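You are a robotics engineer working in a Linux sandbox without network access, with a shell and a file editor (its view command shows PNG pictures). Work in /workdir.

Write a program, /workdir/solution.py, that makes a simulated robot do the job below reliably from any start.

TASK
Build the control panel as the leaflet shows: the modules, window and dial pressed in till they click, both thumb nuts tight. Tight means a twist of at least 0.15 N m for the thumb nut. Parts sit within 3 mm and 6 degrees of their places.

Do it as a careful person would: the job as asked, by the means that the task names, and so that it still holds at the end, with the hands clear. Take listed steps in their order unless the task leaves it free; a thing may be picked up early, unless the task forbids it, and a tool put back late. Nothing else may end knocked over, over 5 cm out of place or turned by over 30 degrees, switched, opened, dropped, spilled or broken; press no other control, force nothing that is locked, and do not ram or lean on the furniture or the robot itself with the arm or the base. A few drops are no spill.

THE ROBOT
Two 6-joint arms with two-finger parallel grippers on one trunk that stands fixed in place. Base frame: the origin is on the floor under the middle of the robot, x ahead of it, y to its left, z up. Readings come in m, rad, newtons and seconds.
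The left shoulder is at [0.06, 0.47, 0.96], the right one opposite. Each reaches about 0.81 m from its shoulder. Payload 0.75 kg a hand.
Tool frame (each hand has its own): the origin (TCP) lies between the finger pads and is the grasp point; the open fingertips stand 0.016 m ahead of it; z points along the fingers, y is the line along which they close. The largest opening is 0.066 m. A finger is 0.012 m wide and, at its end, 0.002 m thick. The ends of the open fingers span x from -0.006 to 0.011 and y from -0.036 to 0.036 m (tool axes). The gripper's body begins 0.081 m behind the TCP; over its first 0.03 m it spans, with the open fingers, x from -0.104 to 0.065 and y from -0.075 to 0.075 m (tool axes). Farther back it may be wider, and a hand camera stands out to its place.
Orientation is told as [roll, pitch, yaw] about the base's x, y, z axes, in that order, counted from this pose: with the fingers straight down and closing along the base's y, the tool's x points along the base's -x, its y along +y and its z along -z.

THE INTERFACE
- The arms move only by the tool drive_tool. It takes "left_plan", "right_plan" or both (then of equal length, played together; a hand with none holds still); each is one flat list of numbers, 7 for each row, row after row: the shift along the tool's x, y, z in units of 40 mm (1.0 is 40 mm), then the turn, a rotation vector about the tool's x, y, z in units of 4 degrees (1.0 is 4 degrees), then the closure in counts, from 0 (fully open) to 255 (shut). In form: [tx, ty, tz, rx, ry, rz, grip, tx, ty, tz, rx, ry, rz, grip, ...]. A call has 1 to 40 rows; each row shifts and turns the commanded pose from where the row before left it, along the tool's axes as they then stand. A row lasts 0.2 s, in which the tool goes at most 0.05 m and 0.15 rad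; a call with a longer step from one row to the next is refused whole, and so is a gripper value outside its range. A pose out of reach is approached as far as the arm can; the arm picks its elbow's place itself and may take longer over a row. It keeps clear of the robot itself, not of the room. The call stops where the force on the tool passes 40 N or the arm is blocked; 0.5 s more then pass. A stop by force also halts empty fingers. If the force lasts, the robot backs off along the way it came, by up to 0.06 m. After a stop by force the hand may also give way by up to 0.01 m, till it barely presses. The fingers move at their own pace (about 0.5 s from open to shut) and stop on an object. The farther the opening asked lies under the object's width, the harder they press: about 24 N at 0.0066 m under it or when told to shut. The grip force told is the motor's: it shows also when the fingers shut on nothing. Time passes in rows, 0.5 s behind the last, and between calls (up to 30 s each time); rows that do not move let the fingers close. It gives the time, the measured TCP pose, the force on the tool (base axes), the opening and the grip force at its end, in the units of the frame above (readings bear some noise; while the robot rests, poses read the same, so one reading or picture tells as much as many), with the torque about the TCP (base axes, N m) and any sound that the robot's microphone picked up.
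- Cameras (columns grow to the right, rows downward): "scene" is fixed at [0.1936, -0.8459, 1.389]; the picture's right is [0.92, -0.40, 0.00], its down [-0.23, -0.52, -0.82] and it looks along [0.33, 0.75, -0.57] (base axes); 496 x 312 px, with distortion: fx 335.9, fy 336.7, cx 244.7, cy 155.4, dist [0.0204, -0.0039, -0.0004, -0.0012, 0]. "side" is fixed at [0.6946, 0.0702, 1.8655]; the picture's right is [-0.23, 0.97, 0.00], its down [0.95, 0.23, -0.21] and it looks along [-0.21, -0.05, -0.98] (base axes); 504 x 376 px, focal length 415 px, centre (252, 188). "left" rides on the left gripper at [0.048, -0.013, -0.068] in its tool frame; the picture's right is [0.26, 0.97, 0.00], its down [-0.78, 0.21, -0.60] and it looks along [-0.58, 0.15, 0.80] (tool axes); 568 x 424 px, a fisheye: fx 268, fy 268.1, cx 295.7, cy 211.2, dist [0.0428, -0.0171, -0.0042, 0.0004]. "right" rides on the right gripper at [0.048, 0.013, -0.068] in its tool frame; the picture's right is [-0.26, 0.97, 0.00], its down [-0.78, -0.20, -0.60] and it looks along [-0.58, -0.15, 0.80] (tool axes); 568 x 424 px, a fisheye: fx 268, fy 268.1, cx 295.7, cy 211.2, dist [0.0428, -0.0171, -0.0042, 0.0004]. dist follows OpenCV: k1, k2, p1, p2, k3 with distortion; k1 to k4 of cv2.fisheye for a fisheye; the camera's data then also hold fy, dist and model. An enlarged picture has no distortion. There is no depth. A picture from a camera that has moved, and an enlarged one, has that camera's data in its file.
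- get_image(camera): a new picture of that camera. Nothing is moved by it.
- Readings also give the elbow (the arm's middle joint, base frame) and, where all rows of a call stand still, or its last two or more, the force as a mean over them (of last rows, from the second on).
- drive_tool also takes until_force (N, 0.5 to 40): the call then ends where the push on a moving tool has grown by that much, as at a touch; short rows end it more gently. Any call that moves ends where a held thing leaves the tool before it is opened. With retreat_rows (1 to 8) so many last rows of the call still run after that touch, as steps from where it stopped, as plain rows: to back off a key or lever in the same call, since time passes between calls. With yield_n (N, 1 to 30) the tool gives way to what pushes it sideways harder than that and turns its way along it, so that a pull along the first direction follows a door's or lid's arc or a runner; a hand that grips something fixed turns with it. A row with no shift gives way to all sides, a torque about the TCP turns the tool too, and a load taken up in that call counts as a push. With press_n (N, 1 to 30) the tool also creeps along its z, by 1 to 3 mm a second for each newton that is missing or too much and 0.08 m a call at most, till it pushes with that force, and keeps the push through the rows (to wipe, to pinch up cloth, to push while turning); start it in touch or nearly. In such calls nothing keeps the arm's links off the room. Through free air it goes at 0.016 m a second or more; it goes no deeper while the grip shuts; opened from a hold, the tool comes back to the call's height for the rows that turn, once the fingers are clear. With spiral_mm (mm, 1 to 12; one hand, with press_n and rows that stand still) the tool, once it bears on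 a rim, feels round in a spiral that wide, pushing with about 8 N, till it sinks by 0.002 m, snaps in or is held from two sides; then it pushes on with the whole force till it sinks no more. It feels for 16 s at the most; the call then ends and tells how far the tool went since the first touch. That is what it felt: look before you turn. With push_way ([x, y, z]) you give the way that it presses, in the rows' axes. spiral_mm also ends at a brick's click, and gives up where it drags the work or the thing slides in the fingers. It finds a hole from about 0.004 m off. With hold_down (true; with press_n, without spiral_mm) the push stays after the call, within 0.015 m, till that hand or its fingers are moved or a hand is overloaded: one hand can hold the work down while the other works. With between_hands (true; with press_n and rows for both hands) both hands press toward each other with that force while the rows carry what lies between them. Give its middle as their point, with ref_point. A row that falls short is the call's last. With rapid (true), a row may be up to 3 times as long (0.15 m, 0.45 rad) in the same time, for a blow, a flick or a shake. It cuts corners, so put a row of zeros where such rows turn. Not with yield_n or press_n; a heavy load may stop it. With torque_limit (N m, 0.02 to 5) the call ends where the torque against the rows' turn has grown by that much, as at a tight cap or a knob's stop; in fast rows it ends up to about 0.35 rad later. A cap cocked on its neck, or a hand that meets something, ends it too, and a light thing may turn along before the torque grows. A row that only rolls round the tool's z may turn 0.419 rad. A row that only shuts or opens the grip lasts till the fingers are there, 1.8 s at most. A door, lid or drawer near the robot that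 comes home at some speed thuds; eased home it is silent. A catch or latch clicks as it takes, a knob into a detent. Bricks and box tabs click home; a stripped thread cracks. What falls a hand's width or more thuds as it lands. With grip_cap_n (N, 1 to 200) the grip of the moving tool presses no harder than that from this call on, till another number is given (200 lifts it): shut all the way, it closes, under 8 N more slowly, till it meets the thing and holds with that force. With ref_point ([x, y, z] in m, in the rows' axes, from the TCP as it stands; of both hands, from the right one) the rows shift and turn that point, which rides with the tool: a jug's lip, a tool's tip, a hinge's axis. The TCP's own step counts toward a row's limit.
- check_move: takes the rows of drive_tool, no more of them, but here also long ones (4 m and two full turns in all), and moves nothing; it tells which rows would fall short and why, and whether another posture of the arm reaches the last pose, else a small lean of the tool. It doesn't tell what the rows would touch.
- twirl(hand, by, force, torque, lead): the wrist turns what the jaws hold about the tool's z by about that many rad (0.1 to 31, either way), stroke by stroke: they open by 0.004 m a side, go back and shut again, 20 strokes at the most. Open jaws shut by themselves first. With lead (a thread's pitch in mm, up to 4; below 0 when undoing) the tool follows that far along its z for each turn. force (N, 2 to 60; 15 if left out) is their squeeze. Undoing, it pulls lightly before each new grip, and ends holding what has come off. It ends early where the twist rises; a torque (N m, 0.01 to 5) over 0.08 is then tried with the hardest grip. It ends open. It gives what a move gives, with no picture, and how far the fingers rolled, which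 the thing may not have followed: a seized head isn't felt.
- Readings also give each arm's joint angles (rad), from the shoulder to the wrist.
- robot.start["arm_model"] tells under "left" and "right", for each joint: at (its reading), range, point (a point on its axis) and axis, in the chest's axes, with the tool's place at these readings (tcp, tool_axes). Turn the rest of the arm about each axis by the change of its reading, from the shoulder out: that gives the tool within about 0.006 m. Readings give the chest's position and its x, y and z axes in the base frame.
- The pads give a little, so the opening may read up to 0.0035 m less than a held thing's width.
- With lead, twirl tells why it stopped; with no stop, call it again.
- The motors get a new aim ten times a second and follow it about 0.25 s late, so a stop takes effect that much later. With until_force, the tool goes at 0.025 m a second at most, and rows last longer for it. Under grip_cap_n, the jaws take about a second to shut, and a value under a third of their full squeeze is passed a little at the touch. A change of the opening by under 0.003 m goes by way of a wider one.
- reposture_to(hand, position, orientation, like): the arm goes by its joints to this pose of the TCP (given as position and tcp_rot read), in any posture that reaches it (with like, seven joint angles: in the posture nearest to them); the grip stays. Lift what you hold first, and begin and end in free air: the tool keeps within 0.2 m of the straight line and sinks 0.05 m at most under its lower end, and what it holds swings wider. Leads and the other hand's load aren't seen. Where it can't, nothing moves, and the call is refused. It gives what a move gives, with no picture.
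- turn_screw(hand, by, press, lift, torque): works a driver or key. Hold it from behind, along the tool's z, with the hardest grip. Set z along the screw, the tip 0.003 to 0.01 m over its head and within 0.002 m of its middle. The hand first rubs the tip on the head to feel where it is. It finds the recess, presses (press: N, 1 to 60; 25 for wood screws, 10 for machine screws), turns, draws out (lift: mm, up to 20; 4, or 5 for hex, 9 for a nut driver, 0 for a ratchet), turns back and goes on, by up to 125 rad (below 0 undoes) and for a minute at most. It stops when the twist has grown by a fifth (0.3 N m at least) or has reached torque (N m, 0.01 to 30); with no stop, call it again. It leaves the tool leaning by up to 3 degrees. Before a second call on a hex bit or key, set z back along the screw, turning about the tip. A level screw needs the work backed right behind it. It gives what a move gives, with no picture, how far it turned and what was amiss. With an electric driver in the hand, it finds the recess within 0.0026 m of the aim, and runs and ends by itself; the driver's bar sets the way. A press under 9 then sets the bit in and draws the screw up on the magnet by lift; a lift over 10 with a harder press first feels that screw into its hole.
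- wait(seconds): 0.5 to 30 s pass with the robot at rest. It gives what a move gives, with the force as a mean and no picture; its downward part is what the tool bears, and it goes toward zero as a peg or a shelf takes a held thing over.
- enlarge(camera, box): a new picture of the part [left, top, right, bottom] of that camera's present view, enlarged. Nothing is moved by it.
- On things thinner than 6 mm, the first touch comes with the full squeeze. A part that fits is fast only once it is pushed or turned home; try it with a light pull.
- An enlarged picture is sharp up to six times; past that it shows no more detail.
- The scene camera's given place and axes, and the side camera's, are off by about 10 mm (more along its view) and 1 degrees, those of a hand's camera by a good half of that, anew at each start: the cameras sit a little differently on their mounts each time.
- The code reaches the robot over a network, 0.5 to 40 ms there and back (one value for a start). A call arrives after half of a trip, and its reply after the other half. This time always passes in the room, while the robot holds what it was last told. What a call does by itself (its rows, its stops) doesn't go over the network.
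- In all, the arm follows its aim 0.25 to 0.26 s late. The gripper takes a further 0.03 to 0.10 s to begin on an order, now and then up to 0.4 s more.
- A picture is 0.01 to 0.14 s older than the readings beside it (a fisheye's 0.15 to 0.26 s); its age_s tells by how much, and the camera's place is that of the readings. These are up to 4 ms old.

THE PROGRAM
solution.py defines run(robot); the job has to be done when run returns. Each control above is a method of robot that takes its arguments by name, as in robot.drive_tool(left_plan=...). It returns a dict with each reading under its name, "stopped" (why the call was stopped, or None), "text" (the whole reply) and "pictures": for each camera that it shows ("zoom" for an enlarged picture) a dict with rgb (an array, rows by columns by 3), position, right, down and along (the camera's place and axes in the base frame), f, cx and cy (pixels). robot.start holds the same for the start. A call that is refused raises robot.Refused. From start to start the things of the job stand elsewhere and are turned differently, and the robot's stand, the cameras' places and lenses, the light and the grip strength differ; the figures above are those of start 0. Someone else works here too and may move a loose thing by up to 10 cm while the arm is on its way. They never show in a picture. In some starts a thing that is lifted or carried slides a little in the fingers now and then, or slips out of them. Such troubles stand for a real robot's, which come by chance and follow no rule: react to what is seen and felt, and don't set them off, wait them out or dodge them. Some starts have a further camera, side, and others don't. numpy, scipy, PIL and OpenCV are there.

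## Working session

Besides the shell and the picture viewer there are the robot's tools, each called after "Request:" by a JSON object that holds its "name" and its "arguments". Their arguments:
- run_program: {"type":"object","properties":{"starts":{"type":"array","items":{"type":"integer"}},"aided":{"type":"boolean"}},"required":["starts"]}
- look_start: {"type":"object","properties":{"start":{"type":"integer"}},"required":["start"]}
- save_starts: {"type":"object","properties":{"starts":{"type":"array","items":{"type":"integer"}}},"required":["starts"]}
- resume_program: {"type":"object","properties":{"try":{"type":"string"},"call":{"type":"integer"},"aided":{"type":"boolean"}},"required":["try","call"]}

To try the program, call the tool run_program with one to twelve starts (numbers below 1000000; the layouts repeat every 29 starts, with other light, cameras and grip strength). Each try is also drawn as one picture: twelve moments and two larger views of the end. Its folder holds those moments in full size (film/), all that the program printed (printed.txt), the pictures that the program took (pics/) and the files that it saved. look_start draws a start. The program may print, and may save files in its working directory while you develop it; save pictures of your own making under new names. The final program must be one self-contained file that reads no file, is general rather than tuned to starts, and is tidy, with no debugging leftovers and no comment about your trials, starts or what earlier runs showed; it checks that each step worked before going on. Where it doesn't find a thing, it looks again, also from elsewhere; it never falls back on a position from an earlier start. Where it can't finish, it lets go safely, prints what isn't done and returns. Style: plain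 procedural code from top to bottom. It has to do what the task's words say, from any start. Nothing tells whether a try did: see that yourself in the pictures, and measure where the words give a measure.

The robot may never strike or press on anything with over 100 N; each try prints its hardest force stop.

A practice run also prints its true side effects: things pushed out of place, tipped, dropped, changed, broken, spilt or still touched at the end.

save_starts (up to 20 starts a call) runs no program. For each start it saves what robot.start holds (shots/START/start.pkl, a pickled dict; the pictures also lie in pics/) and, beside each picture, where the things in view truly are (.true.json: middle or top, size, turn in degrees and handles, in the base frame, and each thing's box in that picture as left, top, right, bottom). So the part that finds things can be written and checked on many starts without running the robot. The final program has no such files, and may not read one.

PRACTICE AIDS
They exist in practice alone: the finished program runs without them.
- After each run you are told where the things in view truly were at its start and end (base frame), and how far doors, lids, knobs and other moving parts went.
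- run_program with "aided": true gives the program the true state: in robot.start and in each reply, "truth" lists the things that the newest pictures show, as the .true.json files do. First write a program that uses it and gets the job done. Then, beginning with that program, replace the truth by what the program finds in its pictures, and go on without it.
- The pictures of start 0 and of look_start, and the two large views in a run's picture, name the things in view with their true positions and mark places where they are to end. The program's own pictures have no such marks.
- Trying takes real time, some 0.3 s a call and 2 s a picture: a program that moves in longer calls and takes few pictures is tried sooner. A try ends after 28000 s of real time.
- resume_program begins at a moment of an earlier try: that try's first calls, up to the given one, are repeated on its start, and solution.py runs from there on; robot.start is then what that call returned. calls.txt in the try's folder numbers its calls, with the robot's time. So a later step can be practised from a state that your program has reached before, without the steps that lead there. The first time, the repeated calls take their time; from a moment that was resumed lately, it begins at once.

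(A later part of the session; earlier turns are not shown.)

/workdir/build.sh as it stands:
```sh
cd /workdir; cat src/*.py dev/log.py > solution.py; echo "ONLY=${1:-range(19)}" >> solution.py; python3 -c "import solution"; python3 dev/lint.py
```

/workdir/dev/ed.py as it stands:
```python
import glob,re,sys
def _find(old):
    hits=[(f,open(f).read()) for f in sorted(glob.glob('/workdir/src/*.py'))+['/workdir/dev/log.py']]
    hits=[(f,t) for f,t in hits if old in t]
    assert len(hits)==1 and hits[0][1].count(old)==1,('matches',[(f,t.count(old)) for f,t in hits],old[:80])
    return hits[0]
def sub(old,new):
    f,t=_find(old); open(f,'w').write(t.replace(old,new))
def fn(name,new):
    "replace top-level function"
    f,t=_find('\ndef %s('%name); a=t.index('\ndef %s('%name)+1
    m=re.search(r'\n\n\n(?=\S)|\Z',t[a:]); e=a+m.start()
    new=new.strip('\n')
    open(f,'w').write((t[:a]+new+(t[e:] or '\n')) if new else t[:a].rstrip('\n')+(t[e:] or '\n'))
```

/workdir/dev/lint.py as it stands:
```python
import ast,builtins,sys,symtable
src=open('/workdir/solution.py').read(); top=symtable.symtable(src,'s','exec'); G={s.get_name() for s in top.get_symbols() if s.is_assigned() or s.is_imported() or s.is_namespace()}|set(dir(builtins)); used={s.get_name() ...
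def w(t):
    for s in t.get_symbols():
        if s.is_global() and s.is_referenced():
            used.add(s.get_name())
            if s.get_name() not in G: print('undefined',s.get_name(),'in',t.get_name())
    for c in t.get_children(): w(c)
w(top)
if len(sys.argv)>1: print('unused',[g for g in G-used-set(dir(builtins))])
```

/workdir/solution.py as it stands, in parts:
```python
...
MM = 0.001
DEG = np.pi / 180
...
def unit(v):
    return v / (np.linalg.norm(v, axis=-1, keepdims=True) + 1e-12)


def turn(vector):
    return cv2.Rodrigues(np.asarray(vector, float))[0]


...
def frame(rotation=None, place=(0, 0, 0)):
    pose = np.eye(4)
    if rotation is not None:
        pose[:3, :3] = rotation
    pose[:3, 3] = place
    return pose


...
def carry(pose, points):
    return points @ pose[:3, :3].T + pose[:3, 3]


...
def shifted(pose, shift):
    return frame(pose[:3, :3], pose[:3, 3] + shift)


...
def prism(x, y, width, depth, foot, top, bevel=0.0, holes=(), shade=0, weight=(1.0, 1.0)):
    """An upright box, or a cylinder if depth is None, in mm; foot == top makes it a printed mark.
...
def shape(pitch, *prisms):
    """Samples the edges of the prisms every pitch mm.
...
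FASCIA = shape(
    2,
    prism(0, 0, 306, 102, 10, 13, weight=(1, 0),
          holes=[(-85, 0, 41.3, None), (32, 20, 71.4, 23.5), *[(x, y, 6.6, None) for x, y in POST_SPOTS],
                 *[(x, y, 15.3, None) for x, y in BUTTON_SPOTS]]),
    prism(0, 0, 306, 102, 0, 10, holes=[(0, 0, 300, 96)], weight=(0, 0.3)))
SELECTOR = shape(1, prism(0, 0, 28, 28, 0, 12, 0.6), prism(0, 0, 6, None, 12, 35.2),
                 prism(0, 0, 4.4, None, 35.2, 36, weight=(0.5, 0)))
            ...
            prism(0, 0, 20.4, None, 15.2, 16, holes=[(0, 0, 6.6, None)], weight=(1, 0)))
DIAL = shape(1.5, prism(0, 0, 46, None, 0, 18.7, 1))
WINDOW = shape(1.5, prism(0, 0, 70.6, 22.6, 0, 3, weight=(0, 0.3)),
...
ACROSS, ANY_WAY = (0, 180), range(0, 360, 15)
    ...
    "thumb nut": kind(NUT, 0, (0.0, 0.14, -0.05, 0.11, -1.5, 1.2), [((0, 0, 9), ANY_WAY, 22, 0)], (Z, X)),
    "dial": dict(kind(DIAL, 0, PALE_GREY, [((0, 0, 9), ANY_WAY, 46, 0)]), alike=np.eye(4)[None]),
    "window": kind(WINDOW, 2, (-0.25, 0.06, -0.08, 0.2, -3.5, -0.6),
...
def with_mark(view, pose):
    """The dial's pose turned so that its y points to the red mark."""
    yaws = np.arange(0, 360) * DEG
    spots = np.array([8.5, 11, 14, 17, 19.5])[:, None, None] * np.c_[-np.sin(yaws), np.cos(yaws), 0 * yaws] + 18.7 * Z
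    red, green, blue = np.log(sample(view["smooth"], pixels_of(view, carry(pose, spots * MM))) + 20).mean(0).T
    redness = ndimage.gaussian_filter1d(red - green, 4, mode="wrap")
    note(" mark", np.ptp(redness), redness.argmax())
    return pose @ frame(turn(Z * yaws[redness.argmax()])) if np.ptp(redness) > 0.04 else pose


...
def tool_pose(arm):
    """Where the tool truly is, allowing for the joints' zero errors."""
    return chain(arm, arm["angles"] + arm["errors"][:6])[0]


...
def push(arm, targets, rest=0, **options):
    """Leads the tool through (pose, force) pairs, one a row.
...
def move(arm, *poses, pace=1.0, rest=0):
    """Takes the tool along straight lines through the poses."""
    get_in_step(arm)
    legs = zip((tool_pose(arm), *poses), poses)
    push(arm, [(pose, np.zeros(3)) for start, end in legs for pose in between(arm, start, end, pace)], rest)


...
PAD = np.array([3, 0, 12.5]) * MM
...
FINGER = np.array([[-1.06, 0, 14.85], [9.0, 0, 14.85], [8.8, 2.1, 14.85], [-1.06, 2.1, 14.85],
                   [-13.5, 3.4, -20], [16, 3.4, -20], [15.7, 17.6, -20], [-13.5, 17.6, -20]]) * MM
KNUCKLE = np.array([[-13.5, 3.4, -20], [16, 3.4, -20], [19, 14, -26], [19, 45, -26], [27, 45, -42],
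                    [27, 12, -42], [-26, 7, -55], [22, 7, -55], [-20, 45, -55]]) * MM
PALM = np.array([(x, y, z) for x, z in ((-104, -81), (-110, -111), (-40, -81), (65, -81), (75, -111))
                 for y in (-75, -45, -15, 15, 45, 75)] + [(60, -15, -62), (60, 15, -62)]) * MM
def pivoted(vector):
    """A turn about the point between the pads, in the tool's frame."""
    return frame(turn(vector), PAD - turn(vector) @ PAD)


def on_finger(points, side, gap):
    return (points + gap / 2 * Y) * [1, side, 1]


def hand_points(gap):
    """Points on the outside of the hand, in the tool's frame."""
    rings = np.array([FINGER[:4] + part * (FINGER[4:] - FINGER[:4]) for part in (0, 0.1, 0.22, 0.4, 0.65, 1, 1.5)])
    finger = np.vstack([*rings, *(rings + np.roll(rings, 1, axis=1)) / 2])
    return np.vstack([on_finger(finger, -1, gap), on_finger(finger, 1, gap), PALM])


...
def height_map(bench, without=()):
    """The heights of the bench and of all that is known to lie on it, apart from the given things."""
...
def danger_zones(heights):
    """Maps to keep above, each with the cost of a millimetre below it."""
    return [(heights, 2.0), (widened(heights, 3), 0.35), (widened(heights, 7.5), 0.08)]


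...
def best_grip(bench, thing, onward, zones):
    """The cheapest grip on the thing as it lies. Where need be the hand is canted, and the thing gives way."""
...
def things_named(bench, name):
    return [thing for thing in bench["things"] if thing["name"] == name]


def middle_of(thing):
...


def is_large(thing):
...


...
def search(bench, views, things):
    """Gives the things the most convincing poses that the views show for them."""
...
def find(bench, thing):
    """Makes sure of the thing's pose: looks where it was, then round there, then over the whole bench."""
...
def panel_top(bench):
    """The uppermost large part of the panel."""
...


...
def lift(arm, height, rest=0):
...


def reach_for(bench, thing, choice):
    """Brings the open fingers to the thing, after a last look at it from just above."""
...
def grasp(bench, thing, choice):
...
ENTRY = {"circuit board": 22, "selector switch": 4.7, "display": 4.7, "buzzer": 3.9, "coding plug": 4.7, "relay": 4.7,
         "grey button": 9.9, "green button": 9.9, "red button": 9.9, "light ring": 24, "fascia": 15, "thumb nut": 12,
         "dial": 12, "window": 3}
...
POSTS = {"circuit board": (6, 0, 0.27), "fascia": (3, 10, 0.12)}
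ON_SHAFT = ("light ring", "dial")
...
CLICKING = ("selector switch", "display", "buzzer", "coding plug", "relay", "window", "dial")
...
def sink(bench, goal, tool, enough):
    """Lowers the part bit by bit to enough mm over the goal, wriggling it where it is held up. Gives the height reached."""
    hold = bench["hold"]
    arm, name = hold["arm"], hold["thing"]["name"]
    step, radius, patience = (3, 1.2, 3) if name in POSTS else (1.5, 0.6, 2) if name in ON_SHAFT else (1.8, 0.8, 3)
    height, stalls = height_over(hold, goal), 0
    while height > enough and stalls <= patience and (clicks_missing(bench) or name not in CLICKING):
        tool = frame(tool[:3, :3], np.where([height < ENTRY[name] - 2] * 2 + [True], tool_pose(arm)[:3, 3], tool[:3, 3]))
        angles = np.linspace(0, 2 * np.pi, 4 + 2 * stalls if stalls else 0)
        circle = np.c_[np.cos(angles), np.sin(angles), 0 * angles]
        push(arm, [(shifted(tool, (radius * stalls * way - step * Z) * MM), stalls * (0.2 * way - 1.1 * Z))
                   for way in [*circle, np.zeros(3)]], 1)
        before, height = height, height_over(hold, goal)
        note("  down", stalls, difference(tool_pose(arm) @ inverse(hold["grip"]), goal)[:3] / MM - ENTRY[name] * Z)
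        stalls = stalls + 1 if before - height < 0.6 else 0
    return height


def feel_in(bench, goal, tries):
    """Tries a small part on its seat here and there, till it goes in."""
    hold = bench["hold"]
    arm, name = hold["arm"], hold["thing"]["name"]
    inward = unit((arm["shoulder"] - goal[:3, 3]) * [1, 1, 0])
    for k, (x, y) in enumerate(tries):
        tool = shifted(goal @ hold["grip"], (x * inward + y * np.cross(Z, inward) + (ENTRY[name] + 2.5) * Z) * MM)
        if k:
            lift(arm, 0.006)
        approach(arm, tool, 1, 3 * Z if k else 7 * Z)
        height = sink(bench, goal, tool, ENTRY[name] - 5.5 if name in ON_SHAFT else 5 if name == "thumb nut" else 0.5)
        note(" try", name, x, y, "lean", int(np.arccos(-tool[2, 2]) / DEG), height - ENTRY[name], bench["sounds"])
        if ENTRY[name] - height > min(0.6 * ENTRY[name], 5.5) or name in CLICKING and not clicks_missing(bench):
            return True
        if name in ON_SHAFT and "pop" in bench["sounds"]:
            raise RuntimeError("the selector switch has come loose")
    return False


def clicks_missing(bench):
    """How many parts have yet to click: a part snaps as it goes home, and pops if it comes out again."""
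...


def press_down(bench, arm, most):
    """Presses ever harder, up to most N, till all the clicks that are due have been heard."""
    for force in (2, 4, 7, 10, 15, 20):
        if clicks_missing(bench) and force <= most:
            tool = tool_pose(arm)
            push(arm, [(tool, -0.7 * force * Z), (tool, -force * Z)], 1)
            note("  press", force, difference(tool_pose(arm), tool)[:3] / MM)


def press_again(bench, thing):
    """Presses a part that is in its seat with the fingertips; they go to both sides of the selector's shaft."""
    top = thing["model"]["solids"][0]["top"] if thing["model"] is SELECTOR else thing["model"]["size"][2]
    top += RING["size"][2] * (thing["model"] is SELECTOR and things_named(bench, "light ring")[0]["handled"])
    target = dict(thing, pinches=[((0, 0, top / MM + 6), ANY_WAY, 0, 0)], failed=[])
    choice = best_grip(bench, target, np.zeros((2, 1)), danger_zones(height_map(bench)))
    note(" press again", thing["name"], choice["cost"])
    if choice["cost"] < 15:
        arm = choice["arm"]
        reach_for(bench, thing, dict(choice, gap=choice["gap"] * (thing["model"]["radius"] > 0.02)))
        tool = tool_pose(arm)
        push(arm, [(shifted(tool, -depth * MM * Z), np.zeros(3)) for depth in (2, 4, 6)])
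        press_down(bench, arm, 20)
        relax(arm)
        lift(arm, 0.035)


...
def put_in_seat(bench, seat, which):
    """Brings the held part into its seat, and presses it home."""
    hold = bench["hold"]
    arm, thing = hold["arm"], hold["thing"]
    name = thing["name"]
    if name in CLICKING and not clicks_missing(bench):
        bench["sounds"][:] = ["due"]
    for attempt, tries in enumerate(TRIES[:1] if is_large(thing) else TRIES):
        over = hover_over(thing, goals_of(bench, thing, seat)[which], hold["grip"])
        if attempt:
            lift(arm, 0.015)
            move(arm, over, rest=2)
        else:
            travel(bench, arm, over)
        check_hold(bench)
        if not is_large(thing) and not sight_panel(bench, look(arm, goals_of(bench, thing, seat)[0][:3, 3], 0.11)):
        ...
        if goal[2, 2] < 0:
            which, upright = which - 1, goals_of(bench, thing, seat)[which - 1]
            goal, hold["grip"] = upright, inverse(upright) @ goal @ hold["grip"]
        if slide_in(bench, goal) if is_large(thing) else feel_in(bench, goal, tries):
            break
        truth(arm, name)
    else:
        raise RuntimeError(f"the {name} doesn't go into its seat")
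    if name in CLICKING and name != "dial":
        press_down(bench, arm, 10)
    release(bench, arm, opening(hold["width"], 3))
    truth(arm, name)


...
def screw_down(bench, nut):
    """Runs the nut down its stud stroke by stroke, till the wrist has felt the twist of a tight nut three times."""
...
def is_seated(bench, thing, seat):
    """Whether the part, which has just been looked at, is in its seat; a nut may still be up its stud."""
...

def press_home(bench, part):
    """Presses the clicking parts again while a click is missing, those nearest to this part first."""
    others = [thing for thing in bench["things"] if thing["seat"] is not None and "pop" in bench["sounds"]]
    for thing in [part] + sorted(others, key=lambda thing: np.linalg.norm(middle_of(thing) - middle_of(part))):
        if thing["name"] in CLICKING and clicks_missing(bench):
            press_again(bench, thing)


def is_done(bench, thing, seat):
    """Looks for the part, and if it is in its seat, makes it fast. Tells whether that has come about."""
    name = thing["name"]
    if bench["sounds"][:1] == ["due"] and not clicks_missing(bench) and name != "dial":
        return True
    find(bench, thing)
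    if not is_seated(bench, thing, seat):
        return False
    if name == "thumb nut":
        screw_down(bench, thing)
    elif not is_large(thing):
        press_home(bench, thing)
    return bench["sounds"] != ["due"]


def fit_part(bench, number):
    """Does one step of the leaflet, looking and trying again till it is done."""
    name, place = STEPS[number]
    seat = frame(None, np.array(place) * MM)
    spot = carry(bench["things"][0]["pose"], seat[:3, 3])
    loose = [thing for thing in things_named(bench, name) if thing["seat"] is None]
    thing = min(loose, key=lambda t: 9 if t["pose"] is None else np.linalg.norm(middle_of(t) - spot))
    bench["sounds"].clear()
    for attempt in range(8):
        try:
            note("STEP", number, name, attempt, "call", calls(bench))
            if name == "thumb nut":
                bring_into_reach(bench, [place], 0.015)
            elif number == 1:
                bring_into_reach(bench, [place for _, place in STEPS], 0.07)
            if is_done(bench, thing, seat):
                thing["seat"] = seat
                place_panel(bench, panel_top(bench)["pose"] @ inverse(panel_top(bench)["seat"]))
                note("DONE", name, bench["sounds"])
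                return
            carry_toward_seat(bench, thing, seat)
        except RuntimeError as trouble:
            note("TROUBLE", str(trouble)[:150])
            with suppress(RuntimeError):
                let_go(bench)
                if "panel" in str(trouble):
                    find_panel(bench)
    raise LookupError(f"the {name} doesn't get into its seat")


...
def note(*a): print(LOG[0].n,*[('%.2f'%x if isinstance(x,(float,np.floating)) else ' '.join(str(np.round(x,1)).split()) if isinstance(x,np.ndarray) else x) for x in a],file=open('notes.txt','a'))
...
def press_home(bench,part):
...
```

```bash
cd /workdir
cd dev; python3 - <<'E'
from ed import *
sub('DIAL = shape(1.5, prism(0, 0, 46, None, 0, 18.7, 1))','DIAL = shape(1.5, prism(0, 0, 45.9, None, 0, 18.1, weight=(0.7, 1)), prism(0, 0, 42, None, 18.1, 20, weight=(0.2, 0)))')
sub('0 * yaws] + 18.7 * Z','0 * yaws] + 20.2 * Z')
sub('''[((0, 0, 9), ANY_WAY, 46, 0)]), alike''','''[((0, 0, 11), ANY_WAY, 46, 0)]), alike''')
fn('hand_points','''def hand_points(gap):
    """Points on the outside of the hand, in the tool's frame."""
    return np.vstack([on_finger(FINGER_SKIN, -1, gap), on_finger(FINGER_SKIN, 1, gap), PALM])
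''')
sub('''KNUCKLE = np.array(''','''FINGER_SKIN = np.array([point for ring in np.linspace(FINGER[:4], 1.5 * FINGER[4:] - 0.5 * FINGER[:4], 17) for k in range(4)
                        for point in np.linspace(ring[k], ring[k - 1], 2 + int(np.abs(ring[k] - ring[k - 1]).max() / 0.0045))[1:]])
KNUCKLE = np.array(''')
sub('''        push(arm, [(shifted(tool, (radius * stalls * way - step * Z) * MM), stalls * (0.2 * way - 1.1 * Z))
                   for way in [*circle, np.zeros(3)]], 1)''','''        push(arm, [(shifted(tool, (radius * stalls * way - step * Z) * MM), stalls * (0.2 * way - load * Z))
                   for way in [*circle, np.zeros(3)]], 1)''')
sub('''    step, radius, patience = (3, 1.2, 3) if name in POSTS else (1.5, 0.6, 2) if name in ON_SHAFT else (1.8, 0.8, 3)''',
'''    step, radius, load, patience = (3, 1.2, 1, 3) if name in POSTS else (1.5, 0.6, 0.4, 2) if name in ON_SHAFT else (1.8, 0.8, 1.1, 3)''')
sub('ENTRY[name] - 5.5 if name in ON_SHAFT','ENTRY[name] - 4.5 if name in ON_SHAFT')
sub('''        if ENTRY[name] - height > min(0.6 * ENTRY[name], 5.5) or name in CLICKING and not clicks_missing(bench):
            return True
        if name in ON_SHAFT and "pop" in bench["sounds"]:
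            raise RuntimeError("the selector switch has come loose")''','''        if name == "dial" and clicks_missing(bench):
            lift(arm, 0.02)
            raise RuntimeError("the selector switch has come loose")
        if height <= max(enough, 0.4 * ENTRY[name]) or has_clicked(bench):
            return True''')
sub('''        height = sink(bench, goal, tool, ENTRY[name] - 4.5 if name in ON_SHAFT else 5 if name == "thumb nut" else 0.5)''','''        height = sink(bench, goal, tool, enough)''')
sub('''    inward = unit((arm["shoulder"] - goal[:3, 3]) * [1, 1, 0])
    for k, (x, y)''','''    inward = unit((arm["shoulder"] - goal[:3, 3]) * [1, 1, 0])
    enough = ENTRY[name] - 4.5 if name in ON_SHAFT else 6.5 if name == "thumb nut" else 0.5
    for k, (x, y)''')
sub('''and (clicks_missing(bench) or name not in CLICKING):''','''and not has_clicked(bench):''')
sub('''def press_down(bench, arm, most):''','''def has_clicked(bench):
    return "due" in bench["sounds"] and not clicks_missing(bench)


def press_down(bench, arm, most):''')
fn('press_down','')
sub('''    if name in CLICKING and name != "dial":
        press_down(bench, arm, 10)
''','')
sub('''    if name in CLICKING and not clicks_missing(bench):
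        bench["sounds"][:] = ["due"]
''','')
sub('''    bench["sounds"].clear()
''','''    bench["sounds"][:] = ["due"] * (name in CLICKING and name != "dial")
''')
fn('press_again','''def tap(bench, thing):
    """Presses a part in its seat with the fingertips, ever harder till it clicks. They straddle the selector's shaft."""
    ring = [ring for ring in things_named(bench, "light ring") if thing["model"] is SELECTOR and ring["pose"] is not None
            and np.linalg.norm(middle_of(ring) - middle_of(thing)) < 0.01]
    top = (12 + 10 * len(ring)) * MM if thing["model"] is SELECTOR else thing["model"]["size"][2]
    target = dict(thing, pinches=[((0, 0, top / MM + 4), ANY_WAY, 0, 0)], failed=[])
    choice = best_grip(bench, target, np.zeros((2, 1)), danger_zones(height_map(bench, [thing, *ring])))
    note(" tap", thing["name"], choice["cost"])
    if choice["cost"] >= 80:
        raise RuntimeError(f"there is no way to press the {thing['name']}")
    arm, reach = choice["arm"], choice["reach"]
    lowest = carry(reach, np.array([4 - np.clip(50 * reach[2, 0], -5, 5), 0, 15]) * MM)
    reach = shifted(reach, (top + 6 * MM) * Z - lowest)
    reach_for(bench, thing, dict(choice, reach=reach, gap=choice["gap"] * (thing["model"] is SELECTOR)))
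    tool, stalls = thing["pose"] @ reach, 0
    floor, forces = tool[2, 3] - 11 * MM, (0, 0.3, 1, 2, 4, 8, 14)
    while clicks_missing(bench) and stalls < len(forces) and tool[2, 3] > floor:
        tool[2, 3] = tool_pose(arm)[2, 3] - 1.5 * MM
        push(arm, [(tool, -forces[stalls] * Z)], 1)
        note("  press", stalls, (tool_pose(arm) - tool)[:2, 3] / MM, (tool_pose(arm)[2, 3] - floor) / MM - 5)
        stalls = stalls + 1 if tool_pose(arm)[2, 3] > tool[2, 3] + MM else max(stalls - 1, 0)
    lift(arm, 0.035)
''')
fn('press_home','''def press_home(bench, parts, spot):
    """While a click is missing presses these parts, then, if one has popped, the fitted ones nearest to the spot."""
    fitted = [thing for thing in bench["things"] if thing["seat"] is not None and "pop" in bench["sounds"]]
    if panel_top(bench)["model"] is FASCIA:
        fitted = [thing for thing in fitted if thing["model"] is SELECTOR and "due" not in bench["sounds"]]
    for thing in parts + sorted(fitted, key=lambda thing: np.linalg.norm(middle_of(thing) - spot)):
        for _ in range(3):
            heard = len(bench["sounds"])
            if thing["name"] in CLICKING and clicks_missing(bench):
                tap(bench, thing)
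            if len(bench["sounds"]) == heard:
                break
''')
fn('is_done','''def is_done(bench, thing, seat):
    """Looks for the part, and if it is in its seat, makes it fast. Tells whether that has come about."""
    name, sounds, spot = thing["name"], bench["sounds"], carry(bench["things"][0]["pose"], seat[:3, 3])
    if has_clicked(bench):
        return True
    find(bench, thing)
    if not is_seated(bench, thing, seat):
        if name == "dial" and np.linalg.norm(middle_of(thing) - spot) > 0.05:
            press_home(bench, [], spot)
            sounds.clear()
        return False
    if name == "thumb nut":
        screw_down(bench, thing)
    elif not is_large(thing):
        sounds += ["due"] * (name == "dial" and "due" not in sounds)
        press_home(bench, [thing], spot)
    return sounds != ["due"]
''')
E
cd ..; cat > dev/e19.py <<'E'

real_fit=fit_part; real_done=is_done; real_release=release
def mode(bench): return int(bench['arms'][0]['robot'].start['left_position'][0]*1e4)%2
def state(arm):
    T={t['name']:t for t in arm['robot'].get_image(camera='side' if 'side' in arm['robot'].start['pictures'] else 'scene')['truth']}
    return ' '.join('%s%d/%d'%(k.split()[-1][:2],round((T[k]['foot_top_z'][0]-.749)*1e3),T[k]['tilt']) for k in T if re.search('board|selector',k))
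def release(bench,arm,gap):
    h=bench['hold']
    if h and h['thing']['name']=='dial' and mode(bench) and np.linalg.norm(tool_pose(arm)[:2,3]-middle_of(things_named(bench,'selector switch')[0])[:2])<.015:
        t=tool_pose(arm); note('X SHOVE')
        for f in (2,3,4,6,9):
            if not clicks_missing(bench): push(arm,[(t@pivoted(X*f*DEG),0*Z)],1); note('X cant',f)
        push(arm,[(t,0*Z)],1)
    real_release(bench,arm,gap)
def fit_part(bench,number):
    if number==17 and int(bench['arms'][0]['robot'].start['left_position'][1]*1e4)%4==0:
        note('X YAWED'); things_named(bench,'dial')[0]['alike']=frame(turn(20*DEG*Z))[None]
    real_fit(bench,number)
    if number==17:
        dial=things_named(bench,'dial')[0]; seat=dial['seat']; dial['seat']=None; find(bench,dial); is_seated(bench,dial,seat); dial['seat']=seat
        with suppress(RuntimeError):
            choice = best_grip(bench, dial, np.zeros((2,1)), danger_zones(height_map(bench, [dial]))); arm=choice['arm']; note('X GRASP'); grasp(bench,dial,choice)
            t=tool_pose(arm); move(arm,shifted(t,2*MM*Z),rest=2); note('X UP',state(arm)); move(arm,t,shifted(t,-MM*Z),rest=1); t=tool_pose(arm)
            c=carry(t,PAD)-20*MM*Z; ax=unit(t[:3,0]*[1,1,0]); n=len(bench['sounds'])
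            for a in (5,9,13,17,0,-9,-17):
                if 'pop' in bench['sounds'][n:]: break
                R=turn(a*DEG*ax); push(arm,[(frame(R,c-R@c)@t,-2*Z)],1); note('X CANT',a,state(arm))
            move(arm,shifted(t,2*MM*Z),shifted(t,6*MM*Z),rest=2); note('X UP',state(arm)); move(arm,shifted(t,2*MM*Z),t,rest=1)
            real_release(bench,arm,choice['gap'])
ONLY=[0,1,5,13,14,17]
E
sh build.sh; cat dev/e19.py >> solution.py
```

```text
(no output)
```

Request:
{"name": "run_program", "arguments": {"starts": [31,35,37,39,44,51,53,55,56], "aided": true}}

```text
start 31: the program ran to its end; ended at 1106 s after 796 calls; force stops 0; side effects: none; picture: runs/031_start31/film.png
truly, at the start (base frame, m): panel housing middle [0.557, -0.035, 0.771], turned -90.0 degrees; circuit board middle [0.427, 0.0, 0.767], turned 83.0 degrees; grey push button middle [0.563, 0.401, 0.764], turned -154.0 degrees; grey push button middle [0.569, 0.255, 0.764], turned 50.0 degrees; grey push button middle [0.352, 0.352, 0.764], turned 137.0 degrees; grey push button middle [0.423, 0.394, 0.764], turned 166.0 degrees; green push button middle [0.338, -0.016, 0.764], turned -42.0 degrees; red push button middle [0.623, 0.293, 0.764], turned -62.0 degrees; light ring middle [0.4, 0.447, 0.745], turned -97.0 degrees; fascia middle [0.633, -0.39, 0.761], turned 49.0 degrees; display module middle [0.379, 0.212, 0.758], turned 30.0 degrees; selector switch middle [0.555, 0.158, 0.767], turned 48.0 degrees; relay middle [0.493, 0.24, 0.757], turned 93.0 degrees; relay middle [0.516, 0.358, 0.757], turned 36.0 degrees; coding plug middle [0.615, 0.182, 0.757], turned 11.0 degrees; buzzer middle [0.502, 0.18, 0.756], turned -104.0 degrees
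truly, at the end (base frame, m): panel housing middle [0.533, -0.038, 0.771], turned -90.0 degrees; circuit board middle [0.533, -0.039, 0.766], turned -90.0 degrees; grey push button middle [0.563, 0.401, 0.764], turned -154.0 degrees; grey push button middle [0.569, 0.255, 0.764], turned 50.0 degrees; grey push button middle [0.352, 0.352, 0.764], turned 137.0 degrees; grey push button middle [0.423, 0.394, 0.764], turned 166.0 degrees; green push button middle [0.338, -0.016, 0.764], turned -42.0 degrees; red push button middle [0.623, 0.293, 0.764], turned -62.0 degrees; light ring middle [0.533, 0.047, 0.778], turned 104.0 degrees; fascia middle [0.534, -0.039, 0.775], turned -90.0 degrees; display module middle [0.379, 0.212, 0.758], turned 30.0 degrees; selector switch middle [0.533, 0.046, 0.779], turned 90.0 degrees; relay middle [0.56, 0.083, 0.767], turned 90.0 degrees; relay middle [0.516, 0.358, 0.757], turned 36.0 degrees; coding plug middle [0.615, 0.182, 0.757], turned 11.0 degrees; buzzer middle [0.502, 0.18, 0.756], turned -104.0 degrees

start 35: the program ran to its end; ended at 439 s after 304 calls; force stops 0; side effects: none; picture: runs/031_start35/film.png
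truly, at the start (base frame, m): panel housing middle [0.498, -0.048, 0.771], turned -91.0 degrees; circuit board middle [0.363, -0.04, 0.767], turned -91.0 degrees; grey push button middle [0.394, 0.168, 0.764], turned 55.0 degrees; grey push button middle [0.293, 0.217, 0.764], turned -4.0 degrees; grey push button middle [0.358, 0.241, 0.764], turned 148.0 degrees; grey push button middle [0.518, 0.256, 0.764], turned -64.0 degrees; green push button middle [0.499, 0.166, 0.764], turned 119.0 degrees; red push button middle [0.367, 0.271, 0.764], turned -85.0 degrees; light ring middle [0.562, 0.312, 0.754], turned 27.0 degrees; fascia middle [0.421, -0.313, 0.76], turned -1.0 degrees; display module middle [0.364, 0.316, 0.758], turned 6.0 degrees; selector switch middle [0.476, 0.373, 0.767], turned 96.0 degrees; relay middle [0.404, 0.399, 0.757], turned -32.0 degrees; relay middle [0.598, 0.124, 0.757], turned -172.0 degrees; coding plug middle [0.294, 0.361, 0.757], turned -22.0 degrees; buzzer middle [0.369, 0.382, 0.756], turned -101.0 degrees
truly, at the end (base frame, m): panel housing middle [0.502, -0.053, 0.771], turned -90.0 degrees; circuit board middle [0.503, -0.052, 0.766], turned -90.0 degrees; grey push button middle [0.394, 0.168, 0.764], turned 55.0 degrees; grey push button middle [0.293, 0.217, 0.764], turned -4.0 degrees; grey push button middle [0.358, 0.241, 0.764], turned 148.0 degrees; grey push button middle [0.518, 0.256, 0.764], turned -64.0 degrees; green push button middle [0.499, 0.166, 0.764], turned 119.0 degrees; red push button middle [0.367, 0.271, 0.764], turned -85.0 degrees; light ring middle [0.503, 0.033, 0.778], turned 16.0 degrees; fascia middle [0.501, -0.052, 0.775], turned -90.0 degrees; display module middle [0.364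, 0.316, 0.758], turned 6.0 degrees; selector switch middle [0.503, 0.033, 0.779], turned -180.0 degrees; relay middle [0.404, 0.399, 0.757], turned -32.0 degrees; relay middle [0.531, 0.07, 0.767], turned -93.0 degrees; coding plug middle [0.294, 0.361, 0.757], turned -22.0 degrees; buzzer middle [0.369, 0.382, 0.756], turned -101.0 degrees

start 37: the program ran to its end; ended at 489 s after 369 calls; force stops 0; side effects: none; picture: runs/031_start37/film.png
truly, at the start (base frame, m): panel housing middle [0.557, -0.035, 0.771], turned -90.0 degrees; circuit board middle [0.441, -0.005, 0.767], turned -89.0 degrees; grey push button middle [0.567, 0.296, 0.764], turned 48.0 degrees; grey push button middle [0.652, 0.067, 0.764], turned -135.0 degrees; grey push button middle [0.642, 0.358, 0.764], turned -150.0 degrees; grey push button middle [0.504, 0.313, 0.764], turned -4.0 degrees; green push button middle [0.522, 0.255, 0.764], turned 35.0 degrees; red push button middle [0.637, 0.281, 0.764], turned -69.0 degrees; light ring middle [0.584, 0.378, 0.754], turned 147.0 degrees; fascia middle [0.522, -0.283, 0.764], turned 0.0 degrees; display module middle [0.408, 0.392, 0.758], turned 169.0 degrees; selector switch middle [0.469, 0.304, 0.767], turned -96.0 degrees; relay middle [0.354, 0.097, 0.757], turned 119.0 degrees; relay middle [0.647, 0.129, 0.757], turned -47.0 degrees; coding plug middle [0.511, 0.428, 0.748], turned -37.0 degrees; buzzer middle [0.535, 0.348, 0.756], turned 79.0 degrees
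truly, at the end (base frame, m): panel housing middle [0.533, -0.039, 0.771], turned -96.0 degrees; circuit board middle [0.533, -0.04, 0.766], turned -96.0 degrees; grey push button middle [0.567, 0.296, 0.764], turned 48.0 degrees; grey push button middle [0.652, 0.067, 0.764], turned -135.0 degrees; grey push button middle [0.642, 0.358, 0.764], turned -150.0 degrees; grey push button middle [0.504, 0.313, 0.764], turned -4.0 degrees; green push button middle [0.522, 0.255, 0.764], turned 35.0 degrees; red push button middle [0.637, 0.281, 0.764], turned -69.0 degrees; light ring middle [0.542, 0.045, 0.776], turned -111.0 degrees; fascia middle [0.534, -0.04, 0.775], turned -96.0 degrees; display module middle [0.408, 0.392, 0.758], turned 169.0 degrees; selector switch middle [0.543, 0.045, 0.777], turned 174.0 degrees; relay middle [0.354, 0.097, 0.757], turned 119.0 degrees; relay middle [0.573, 0.079, 0.767], turned -97.0 degrees; coding plug middle [0.511, 0.428, 0.748], turned -37.0 degrees; buzzer middle [0.535, 0.348, 0.756], turned 79.0 degrees

start 39: the program ran to its end; ended at 458 s after 323 calls; force stops 0; side effects: none; picture: runs/031_start39/film.png
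truly, at the start (base frame, m): panel housing middle [0.557, -0.035, 0.771], turned -90.0 degrees; circuit board middle [0.422, -0.03, 0.767], turned -90.0 degrees; grey push button middle [0.47, 0.32, 0.764], turned 127.0 degrees; grey push button middle [0.638, 0.109, 0.764], turned -119.0 degrees; grey push button middle [0.666, 0.276, 0.764], turned 16.0 degrees; grey push button middle [0.348, 0.286, 0.764], turned 142.0 degrees; green push button middle [0.466, 0.367, 0.764], turned 11.0 degrees; red push button middle [0.524, 0.33, 0.764], turned 89.0 degrees; light ring middle [0.472, 0.428, 0.75], turned 174.0 degrees; fascia middle [0.522, -0.283, 0.764], turned 0.0 degrees; display module middle [0.403, 0.176, 0.758], turned 119.0 degrees; selector switch middle [0.627, 0.34, 0.767], turned 8.0 degrees; relay middle [0.559, 0.4, 0.757], turned -167.0 degrees; relay middle [0.651, 0.204, 0.757], turned 58.0 degrees; coding plug middle [0.366, 0.345, 0.757], turned 77.0 degrees; buzzer middle [0.415, 0.429, 0.747], turned 0.0 degrees
truly, at the end (base frame, m): panel housing middle [0.537, -0.04, 0.771], turned -91.0 degrees; circuit board middle [0.536, -0.04, 0.766], turned -91.0 degrees; grey push button middle [0.47, 0.32, 0.764], turned 127.0 degrees; grey push button middle [0.638, 0.109, 0.764], turned -119.0 degrees; grey push button middle [0.666, 0.276, 0.764], turned 16.0 degrees; grey push button middle [0.348, 0.286, 0.764], turned 142.0 degrees; green push button middle [0.466, 0.367, 0.764], turned 11.0 degrees; red push button middle [0.524, 0.33, 0.764], turned 89.0 degrees; light ring middle [0.538, 0.045, 0.776], turned -165.0 degrees; fascia middle [0.536, -0.039, 0.775], turned -91.0 degrees; display module middle [0.403, 0.176,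 0.758], turned 119.0 degrees; selector switch middle [0.538, 0.045, 0.777], turned -2.0 degrees; relay middle [0.559, 0.4, 0.757], turned -167.0 degrees; relay middle [0.566, 0.082, 0.767], turned 88.0 degrees; coding plug middle [0.366, 0.345, 0.757], turned 77.0 degrees; buzzer middle [0.415, 0.429, 0.747], turned 0.0 degrees

start 44: the program ran to its end; ended at 811 s after 560 calls; force stops 0; side effects: none; picture: runs/031_start44/film.png
truly, at the start (base frame, m): panel housing middle [0.507, -0.085, 0.771], turned -90.0 degrees; circuit board middle [0.372, -0.08, 0.767], turned -90.0 degrees; grey push button middle [0.604, -0.087, 0.764], turned -85.0 degrees; grey push button middle [0.441, 0.27, 0.764], turned 19.0 degrees; grey push button middle [0.382, 0.107, 0.764], turned 75.0 degrees; grey push button middle [0.58, 0.033, 0.764], turned -24.0 degrees; green push button middle [0.365, 0.308, 0.764], turned -100.0 degrees; red push button middle [0.585, 0.186, 0.764], turned 74.0 degrees; light ring middle [0.449, 0.339, 0.754], turned 64.0 degrees; fascia middle [0.472, -0.333, 0.764], turned 0.0 degrees; display module middle [0.338, 0.198, 0.758], turned -30.0 degrees; selector switch middle [0.521, 0.332, 0.767], turned -131.0 degrees; relay middle [0.504, 0.113, 0.757], turned 79.0 degrees; relay middle [0.321, 0.133, 0.757], turned -92.0 degrees; coding plug middle [0.393, 0.42, 0.748], turned 87.0 degrees; buzzer middle [0.295, 0.067, 0.756], turned 168.0 degrees
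truly, at the end (base frame, m): panel housing middle [0.494, -0.076, 0.771], turned -86.0 degrees; circuit board middle [0.494, -0.076, 0.766], turned -86.0 degrees; grey push button middle [0.604, -0.087, 0.764], turned -85.0 degrees; grey push button middle [0.441, 0.27, 0.764], turned 19.0 degrees; grey push button middle [0.382, 0.107, 0.764], turned 75.0 degrees; grey push button middle [0.58, 0.033, 0.764], turned -24.0 degrees; green push button middle [0.365, 0.308, 0.764], turned -100.0 degrees; red push button middle [0.585, 0.186, 0.764], turned 74.0 degrees; light ring middle [0.489, 0.008, 0.777], turned -39.0 degrees; fascia middle [0.495, -0.076, 0.775], turned -86.0 degrees; display module middle [0.338, 0.198, 0.758], turned -30.0 degrees; relay middle [0.512, 0.048, 0.767], turned 94.0 degrees; relay middle [0.321, 0.133, 0.757], turned -92.0 degrees; coding plug middle [0.393, 0.42, 0.748], turned 87.0 degrees; buzzer middle [0.295, 0.067, 0.756], turned 168.0 degrees; display window middle [0.321, -0.521, 0.754], turned 172.0 degrees

start 51: the program ran to its end; ended at 637 s after 432 calls; force stops 0; side effects: none; picture: runs/031_start51/film.png
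truly, at the start (base frame, m): panel housing middle [0.496, -0.132, 0.771], turned -89.0 degrees; circuit board middle [0.361, -0.13, 0.767], turned -89.0 degrees; grey push button middle [0.355, 0.22, 0.764], turned -161.0 degrees; grey push button middle [0.388, 0.283, 0.764], turned 44.0 degrees; grey push button middle [0.502, 0.212, 0.764], turned 13.0 degrees; grey push button middle [0.324, 0.083, 0.764], turned -172.0 degrees; green push button middle [0.274, -0.046, 0.764], turned -143.0 degrees; red push button middle [0.577, -0.144, 0.764], turned 110.0 degrees; light ring middle [0.47, 0.284, 0.754], turned -117.0 degrees; fascia middle [0.467, -0.381, 0.764], turned 1.0 degrees; display module middle [0.55, 0.304, 0.758], turned -92.0 degrees; selector switch middle [0.338, 0.14, 0.767], turned 60.0 degrees; relay middle [0.441, 0.126, 0.757], turned -175.0 degrees; relay middle [0.375, 0.083, 0.757], turned 8.0 degrees; coding plug middle [0.273, 0.261, 0.757], turned 27.0 degrees; buzzer middle [0.56, 0.219, 0.756], turned -23.0 degrees
truly, at the end (base frame, m): panel housing middle [0.491, -0.137, 0.771], turned -86.0 degrees; circuit board middle [0.492, -0.137, 0.766], turned -86.0 degrees; grey push button middle [0.355, 0.22, 0.764], turned -161.0 degrees; grey push button middle [0.388, 0.283, 0.764], turned 44.0 degrees; grey push button middle [0.502, 0.212, 0.764], turned 13.0 degrees; grey push button middle [0.324, 0.083, 0.764], turned -172.0 degrees; green push button middle [0.274, -0.046, 0.764], turned -143.0 degrees; red push button middle [0.577, -0.144, 0.764], turned 110.0 degrees; light ring middle [0.486, -0.052, 0.778], turned -71.0 degrees; fascia middle [0.492, -0.136, 0.775], turned -86.0 degrees; display module middle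 [0.55, 0.304, 0.758], turned -92.0 degrees; selector switch middle [0.486, -0.052, 0.779], turned 4.0 degrees; relay middle [0.51, -0.013, 0.767], turned 94.0 degrees; relay middle [0.375, 0.083, 0.757], turned 8.0 degrees; coding plug middle [0.273, 0.261, 0.757], turned 27.0 degrees; buzzer middle [0.56, 0.219, 0.756], turned -23.0 degrees

start 53: the program ran to its end; ended at 659 s after 470 calls; force stops 0; side effects: none; picture: runs/031_start53/film.png
truly, at the start (base frame, m): panel housing middle [0.557, -0.035, 0.771], turned -90.0 degrees; circuit board middle [0.422, -0.03, 0.767], turned -90.0 degrees; grey push button middle [0.352, 0.256, 0.764], turned 125.0 degrees; grey push button middle [0.696, 0.233, 0.764], turned 46.0 degrees; grey push button middle [0.567, 0.41, 0.764], turned -133.0 degrees; grey push button middle [0.348, 0.003, 0.764], turned 109.0 degrees; green push button middle [0.642, 0.195, 0.764], turned 139.0 degrees; red push button middle [0.484, 0.472, 0.755], turned 51.0 degrees; light ring middle [0.635, 0.306, 0.754], turned -91.0 degrees; fascia middle [0.522, -0.283, 0.764], turned 0.0 degrees; display module middle [0.439, 0.217, 0.758], turned 77.0 degrees; selector switch middle [0.495, 0.234, 0.767], turned -10.0 degrees; relay middle [0.385, 0.354, 0.757], turned 55.0 degrees; relay middle [0.639, 0.06, 0.757], turned 31.0 degrees; coding plug middle [0.342, 0.066, 0.757], turned 127.0 degrees; buzzer middle [0.495, 0.414, 0.756], turned 37.0 degrees
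truly, at the end (base frame, m): panel housing middle [0.544, -0.045, 0.771], turned -80.0 degrees; circuit board middle [0.544, -0.045, 0.766], turned -80.0 degrees; grey push button middle [0.352, 0.256, 0.764], turned 125.0 degrees; grey push button middle [0.696, 0.233, 0.764], turned 46.0 degrees; grey push button middle [0.567, 0.41, 0.764], turned -133.0 degrees; grey push button middle [0.348, 0.003, 0.764], turned 109.0 degrees; green push button middle [0.642, 0.195, 0.764], turned 139.0 degrees; red push button middle [0.484, 0.472, 0.755], turned 51.0 degrees; light ring middle [0.529, 0.038, 0.777], turned -33.0 degrees; fascia middle [0.544, -0.046, 0.775], turned -80.0 degrees; display module middle [0.439, 0.217, 0.758], turned 77.0 degrees; selector switch middle [0.529, 0.039, 0.778], turned -79.0 degrees; relay middle [0.385, 0.354, 0.757], turned 55.0 degrees; coding plug middle [0.342, 0.066, 0.757], turned 127.0 degrees; buzzer middle [0.495, 0.414, 0.756], turned 37.0 degrees; display window middle [0.659, -0.429, 0.754], turned -159.0 degrees

start 55: the program ran to its end; ended at 1008 s after 672 calls; force stops 0; side effects: none; picture: runs/031_start55/film.png
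truly, at the start (base frame, m): panel housing middle [0.482, -0.069, 0.771], turned -91.0 degrees; circuit board middle [0.347, -0.061, 0.767], turned -91.0 degrees; grey push button middle [0.278, 0.273, 0.764], turned 124.0 degrees; grey push button middle [0.474, 0.222, 0.764], turned 146.0 degrees; grey push button middle [0.456, 0.38, 0.764], turned -148.0 degrees; grey push button middle [0.508, 0.206, 0.764], turned 44.0 degrees; green push button middle [0.285, 0.322, 0.764], turned -10.0 degrees; red push button middle [0.276, 0.156, 0.764], turned 124.0 degrees; light ring middle [0.363, 0.348, 0.754], turned 90.0 degrees; fascia middle [0.541, -0.467, 0.758], turned 86.0 degrees; display module middle [0.539, 0.332, 0.758], turned -93.0 degrees; selector switch middle [0.269, 0.03, 0.767], turned 91.0 degrees; relay middle [0.429, 0.122, 0.757], turned -90.0 degrees; relay middle [0.391, 0.132, 0.757], turned 33.0 degrees; coding plug middle [0.349, 0.285, 0.757], turned -154.0 degrees; buzzer middle [0.585, 0.239, 0.756], turned 146.0 degrees
truly, at the end (base frame, m): panel housing middle [0.473, -0.063, 0.771], turned -90.0 degrees; circuit board middle [0.473, -0.062, 0.766], turned -90.0 degrees; grey push button middle [0.278, 0.273, 0.764], turned 124.0 degrees; grey push button middle [0.474, 0.222, 0.764], turned 146.0 degrees; grey push button middle [0.456, 0.38, 0.764], turned -148.0 degrees; grey push button middle [0.508, 0.206, 0.764], turned 44.0 degrees; green push button middle [0.285, 0.322, 0.764], turned -10.0 degrees; red push button middle [0.276, 0.156, 0.764], turned 124.0 degrees; light ring middle [0.474, 0.023, 0.777], turned -15.0 degrees; fascia middle [0.472, -0.062, 0.775], turned -90.0 degrees; display module middle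 [0.539, 0.332, 0.758], turned -93.0 degrees; selector switch middle [0.474, 0.023, 0.778], turned 0.0 degrees; relay middle [0.501, 0.06, 0.767], turned -92.0 degrees; relay middle [0.391, 0.132, 0.757], turned 33.0 degrees; coding plug middle [0.349, 0.285, 0.757], turned -154.0 degrees; buzzer middle [0.585, 0.239, 0.756], turned 146.0 degrees

start 56: the program ran to its end; ended at 464 s after 328 calls; force stops 0; side effects: none; picture: runs/031_start56/film.png
truly, at the start (base frame, m): panel housing middle [0.522, -0.017, 0.771], turned -90.0 degrees; circuit board middle [0.387, -0.013, 0.767], turned -90.0 degrees; grey push button middle [0.606, 0.073, 0.764], turned 55.0 degrees; grey push button middle [0.423, 0.187, 0.764], turned -88.0 degrees; grey push button middle [0.311, 0.248, 0.764], turned -118.0 degrees; grey push button middle [0.323, 0.394, 0.764], turned 151.0 degrees; green push button middle [0.382, 0.386, 0.764], turned 161.0 degrees; red push button middle [0.523, 0.292, 0.764], turned 128.0 degrees; light ring middle [0.44, 0.387, 0.754], turned -124.0 degrees; fascia middle [0.489, -0.265, 0.764], turned 0.0 degrees; display module middle [0.629, 0.29, 0.758], turned 131.0 degrees; selector switch middle [0.588, 0.383, 0.767], turned 105.0 degrees; relay middle [0.346, 0.294, 0.757], turned 135.0 degrees; relay middle [0.387, 0.439, 0.754], turned 134.0 degrees; coding plug middle [0.491, 0.396, 0.757], turned 78.0 degrees; buzzer middle [0.474, 0.239, 0.756], turned 2.0 degrees
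truly, at the end (base frame, m): panel housing middle [0.516, -0.018, 0.771], turned -91.0 degrees; circuit board middle [0.516, -0.019, 0.766], turned -91.0 degrees; grey push button middle [0.606, 0.073, 0.764], turned 55.0 degrees; grey push button middle [0.423, 0.187, 0.764], turned -88.0 degrees; grey push button middle [0.311, 0.248, 0.764], turned -118.0 degrees; grey push button middle [0.323, 0.394, 0.764], turned 151.0 degrees; green push button middle [0.382, 0.386, 0.764], turned 161.0 degrees; red push button middle [0.523, 0.292, 0.764], turned 128.0 degrees; light ring middle [0.519, 0.064, 0.782], turned 87.0 degrees; fascia middle [0.516, -0.019, 0.775], turned -91.0 degrees; display module middle [0.629, 0.29, 0.758], turned 131.0 degrees; selector switch middle [0.519, 0.064, 0.782], turned 88.0 degrees; relay middle [0.545, 0.103, 0.767], turned 89.0 degrees; relay middle [0.387, 0.439, 0.754], turned 134.0 degrees; coding plug middle [0.491, 0.396, 0.757], turned 78.0 degrees; buzzer middle [0.474, 0.239, 0.756], turned 2.0 degrees
```

```bash
cd /workdir; for s in 31 35 37 39 44 51 53 55 56; do echo -n "== $s F$(grep -c 'DONE fascia' runs/031_start$s/notes.txt) R$(grep -c 'try relay' runs/031_start$s/notes.txt)"; sed -n '/DONE fascia/,$p' runs/031_start$s/notes.txt | grep -E "heard| try |  press|X | tap |TROUB|seated" | sed -e 's/TEXT heard://' -e 's/ lean [0-9]*//' -e 's/seated? \[[^]]*\] \[[^ ]* *[^ ]* *\([^]]*\)\]/yaw\1/' -e 's/\[[^]]*\]//' -e 's/try dial [^ ]* [^ ]*/T/' -e 's/X //' -e 's/press \([0-9]\).*/p\1/' -e 's/bo8\/0 //'  -e 's/TROUBLE the selector switch has come loose/LOOSE/' | awk '{$1="";printf "%s",$0}' | cut -c1-420; done
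```

```text
== 31 F1 R25 T -4.80 SHOVE cant 2 cant 3 cant 4 cant 6 cant 9 yaw0.6 tap dial 0.64 p0 snap p0 yaw0.6 GRASP UP sw10/0 pop CANT 5 sw10/4 CANT 9 sw9/8 CANT 13 sw10/11 CANT 17 sw10/15 CANT 0 sw10/2 CANT -9 sw9/10 CANT -17 sw11/18 UP sw25/3
== 35 F1 R1 YAWED T -6.03 SHOVE cant 2 cant 3 cant 4 cant 6 cant 9 yaw1.5 tap dial 0.55 p0 p0 snap p0 yaw0.8 GRASP pop UP sw29/1 CANT 5 sw14/3 CANT 9 sw13/7 CANT 13 sw11/10 CANT 17 sw12/14 CANT 0 sw10/0 CANT -9 sw11/10 CANT -17 sw13/18 UP sw40/2
== 37 F1 R1 T -5.31 SHOVE cant 2 cant 3 cant 4 cant 6 cant 9 yaw1.3 tap dial 0.62 p0 p1 p0 p0 snap p0 yaw0.3 GRASP pop UP sw15/0 CANT 5 sw11/4 CANT 9 sw10/8 CANT 13 sw10/11 CANT 17 sw10/15 CANT 0 sw9/0 CANT -9 sw10/9 CANT -17 sw11/17 UP sw32/2
== 39 F1 R1 YAWED T -7.11 SHOVE cant 2 cant 3 cant 4 cant 6 cant 9 yaw2. tap dial 0.80 p0 p1 p0 snap p0 yaw2.1 GRASP pop UP sw10/0 CANT 5 sw9/3 CANT 9 sw9/7 CANT 13 sw9/11 CANT 17 sw10/13 CANT 0 sw9/7 CANT -9 sw10/11 CANT -17 sw12/19 UP sw29/4
== 44 F1 R11 T -5.73 SHOVE cant 2 cant 3 cant 4 cant 6 pop cant 9 yaw0.4 tap dial 0.63 p0 p1 p0 p0 p0 p0 p0 snap p0 p0 p1 p2 p3 p2 p3 p4 p5 p6 tap dial 0.60 p0 p0 p1 p0 p0 p0 p0 p1 p0 p1 p2 p3 p4 p5 p6 yaw1.6 GRASP UP sw10/1 CANT 5 sw10/6 CANT 9 sw10/10 CANT 13 sw11/14 CANT 17 sw12/18 CANT 0 sw9/2 CANT -9 sw10/6 CANT -17 sw10/14 UP bo8/1 sw13/3
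== 51 F1 R1 YAWED pop T -4.59 LOOSE tap selector switch 0.16 p0 p0 p0 p1 snap p2 pop T -7.12 LOOSE tap selector switch 0.15 p0 p1 p2 p1 p0 p1 snap p2 T -5.22 SHOVE cant 2 cant 3 cant 4 cant 6 cant 9 yaw4. tap dial 0.26 p0 p1 p0 p0 p1 snap p0 yaw0.2 GRASP pop UP sw10/0 CANT 5 sw9/4 CANT 9 sw9/6 CANT 13 sw9/8 CANT 17 sw10/8 CANT 0 sw9/4 CANT -9 sw10/13 CANT -17 sw12/22 UP sw29/6
== 53 F1 R1 TROUBLE the fingers missed the dial T -0.34 T -0.15 T -0.04 T -0.10 T -0.40 T -5.27 yaw1. tap dial 0.76 p0 p1 p2 p1 p2 snap, pop p3 p2 p1 p2 p3 p4 p5 p6 tap dial 0.43 p0 p1 p2 p3 p4 p3 p4 p5 p4 p5 p6 p5 p6 yaw0.9 GRASP UP sw11/3 CANT 5 sw10/2 CANT 9 sw9/6 CANT 13 sw9/10 CANT 17 sw11/14 CANT 0 sw9/3 CANT -9 sw10/11 CANT -17 sw11/20 UP sw18/3
== 55 F1 R1 YAWED pop T -8.47 LOOSE tap selector switch 1.10 snap pop T -5.88 LOOSE tap selector switch 1.13 snap pop T -1.34 LOOSE tap selector switch 1.11 snap TROUBLE something is in the way pop T -4.95 LOOSE tap selector switch 1.16 snap TROUBLE something is in the way TROUBLE the dial isn't where it was pop T -4.84 LOOSE
== 56 F1 R1 T -5.09 yaw0. tap dial 0.22 p0 p1 p2 p1 p0 p0 p1 p2 snap p3 pop tap dial 0.36 p0 p1 p2 p3 p4 p3 p4 p5 p6 yaw0.3 GRASP UP sw13/1 CANT 5 sw12/4 CANT 9 sw9/8 CANT 13 sw10/11 CANT 17 sw10/14 CANT 0 sw10/2 CANT -9 sw10/9 CANT -17 sw12/18 UP sw32/3
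```

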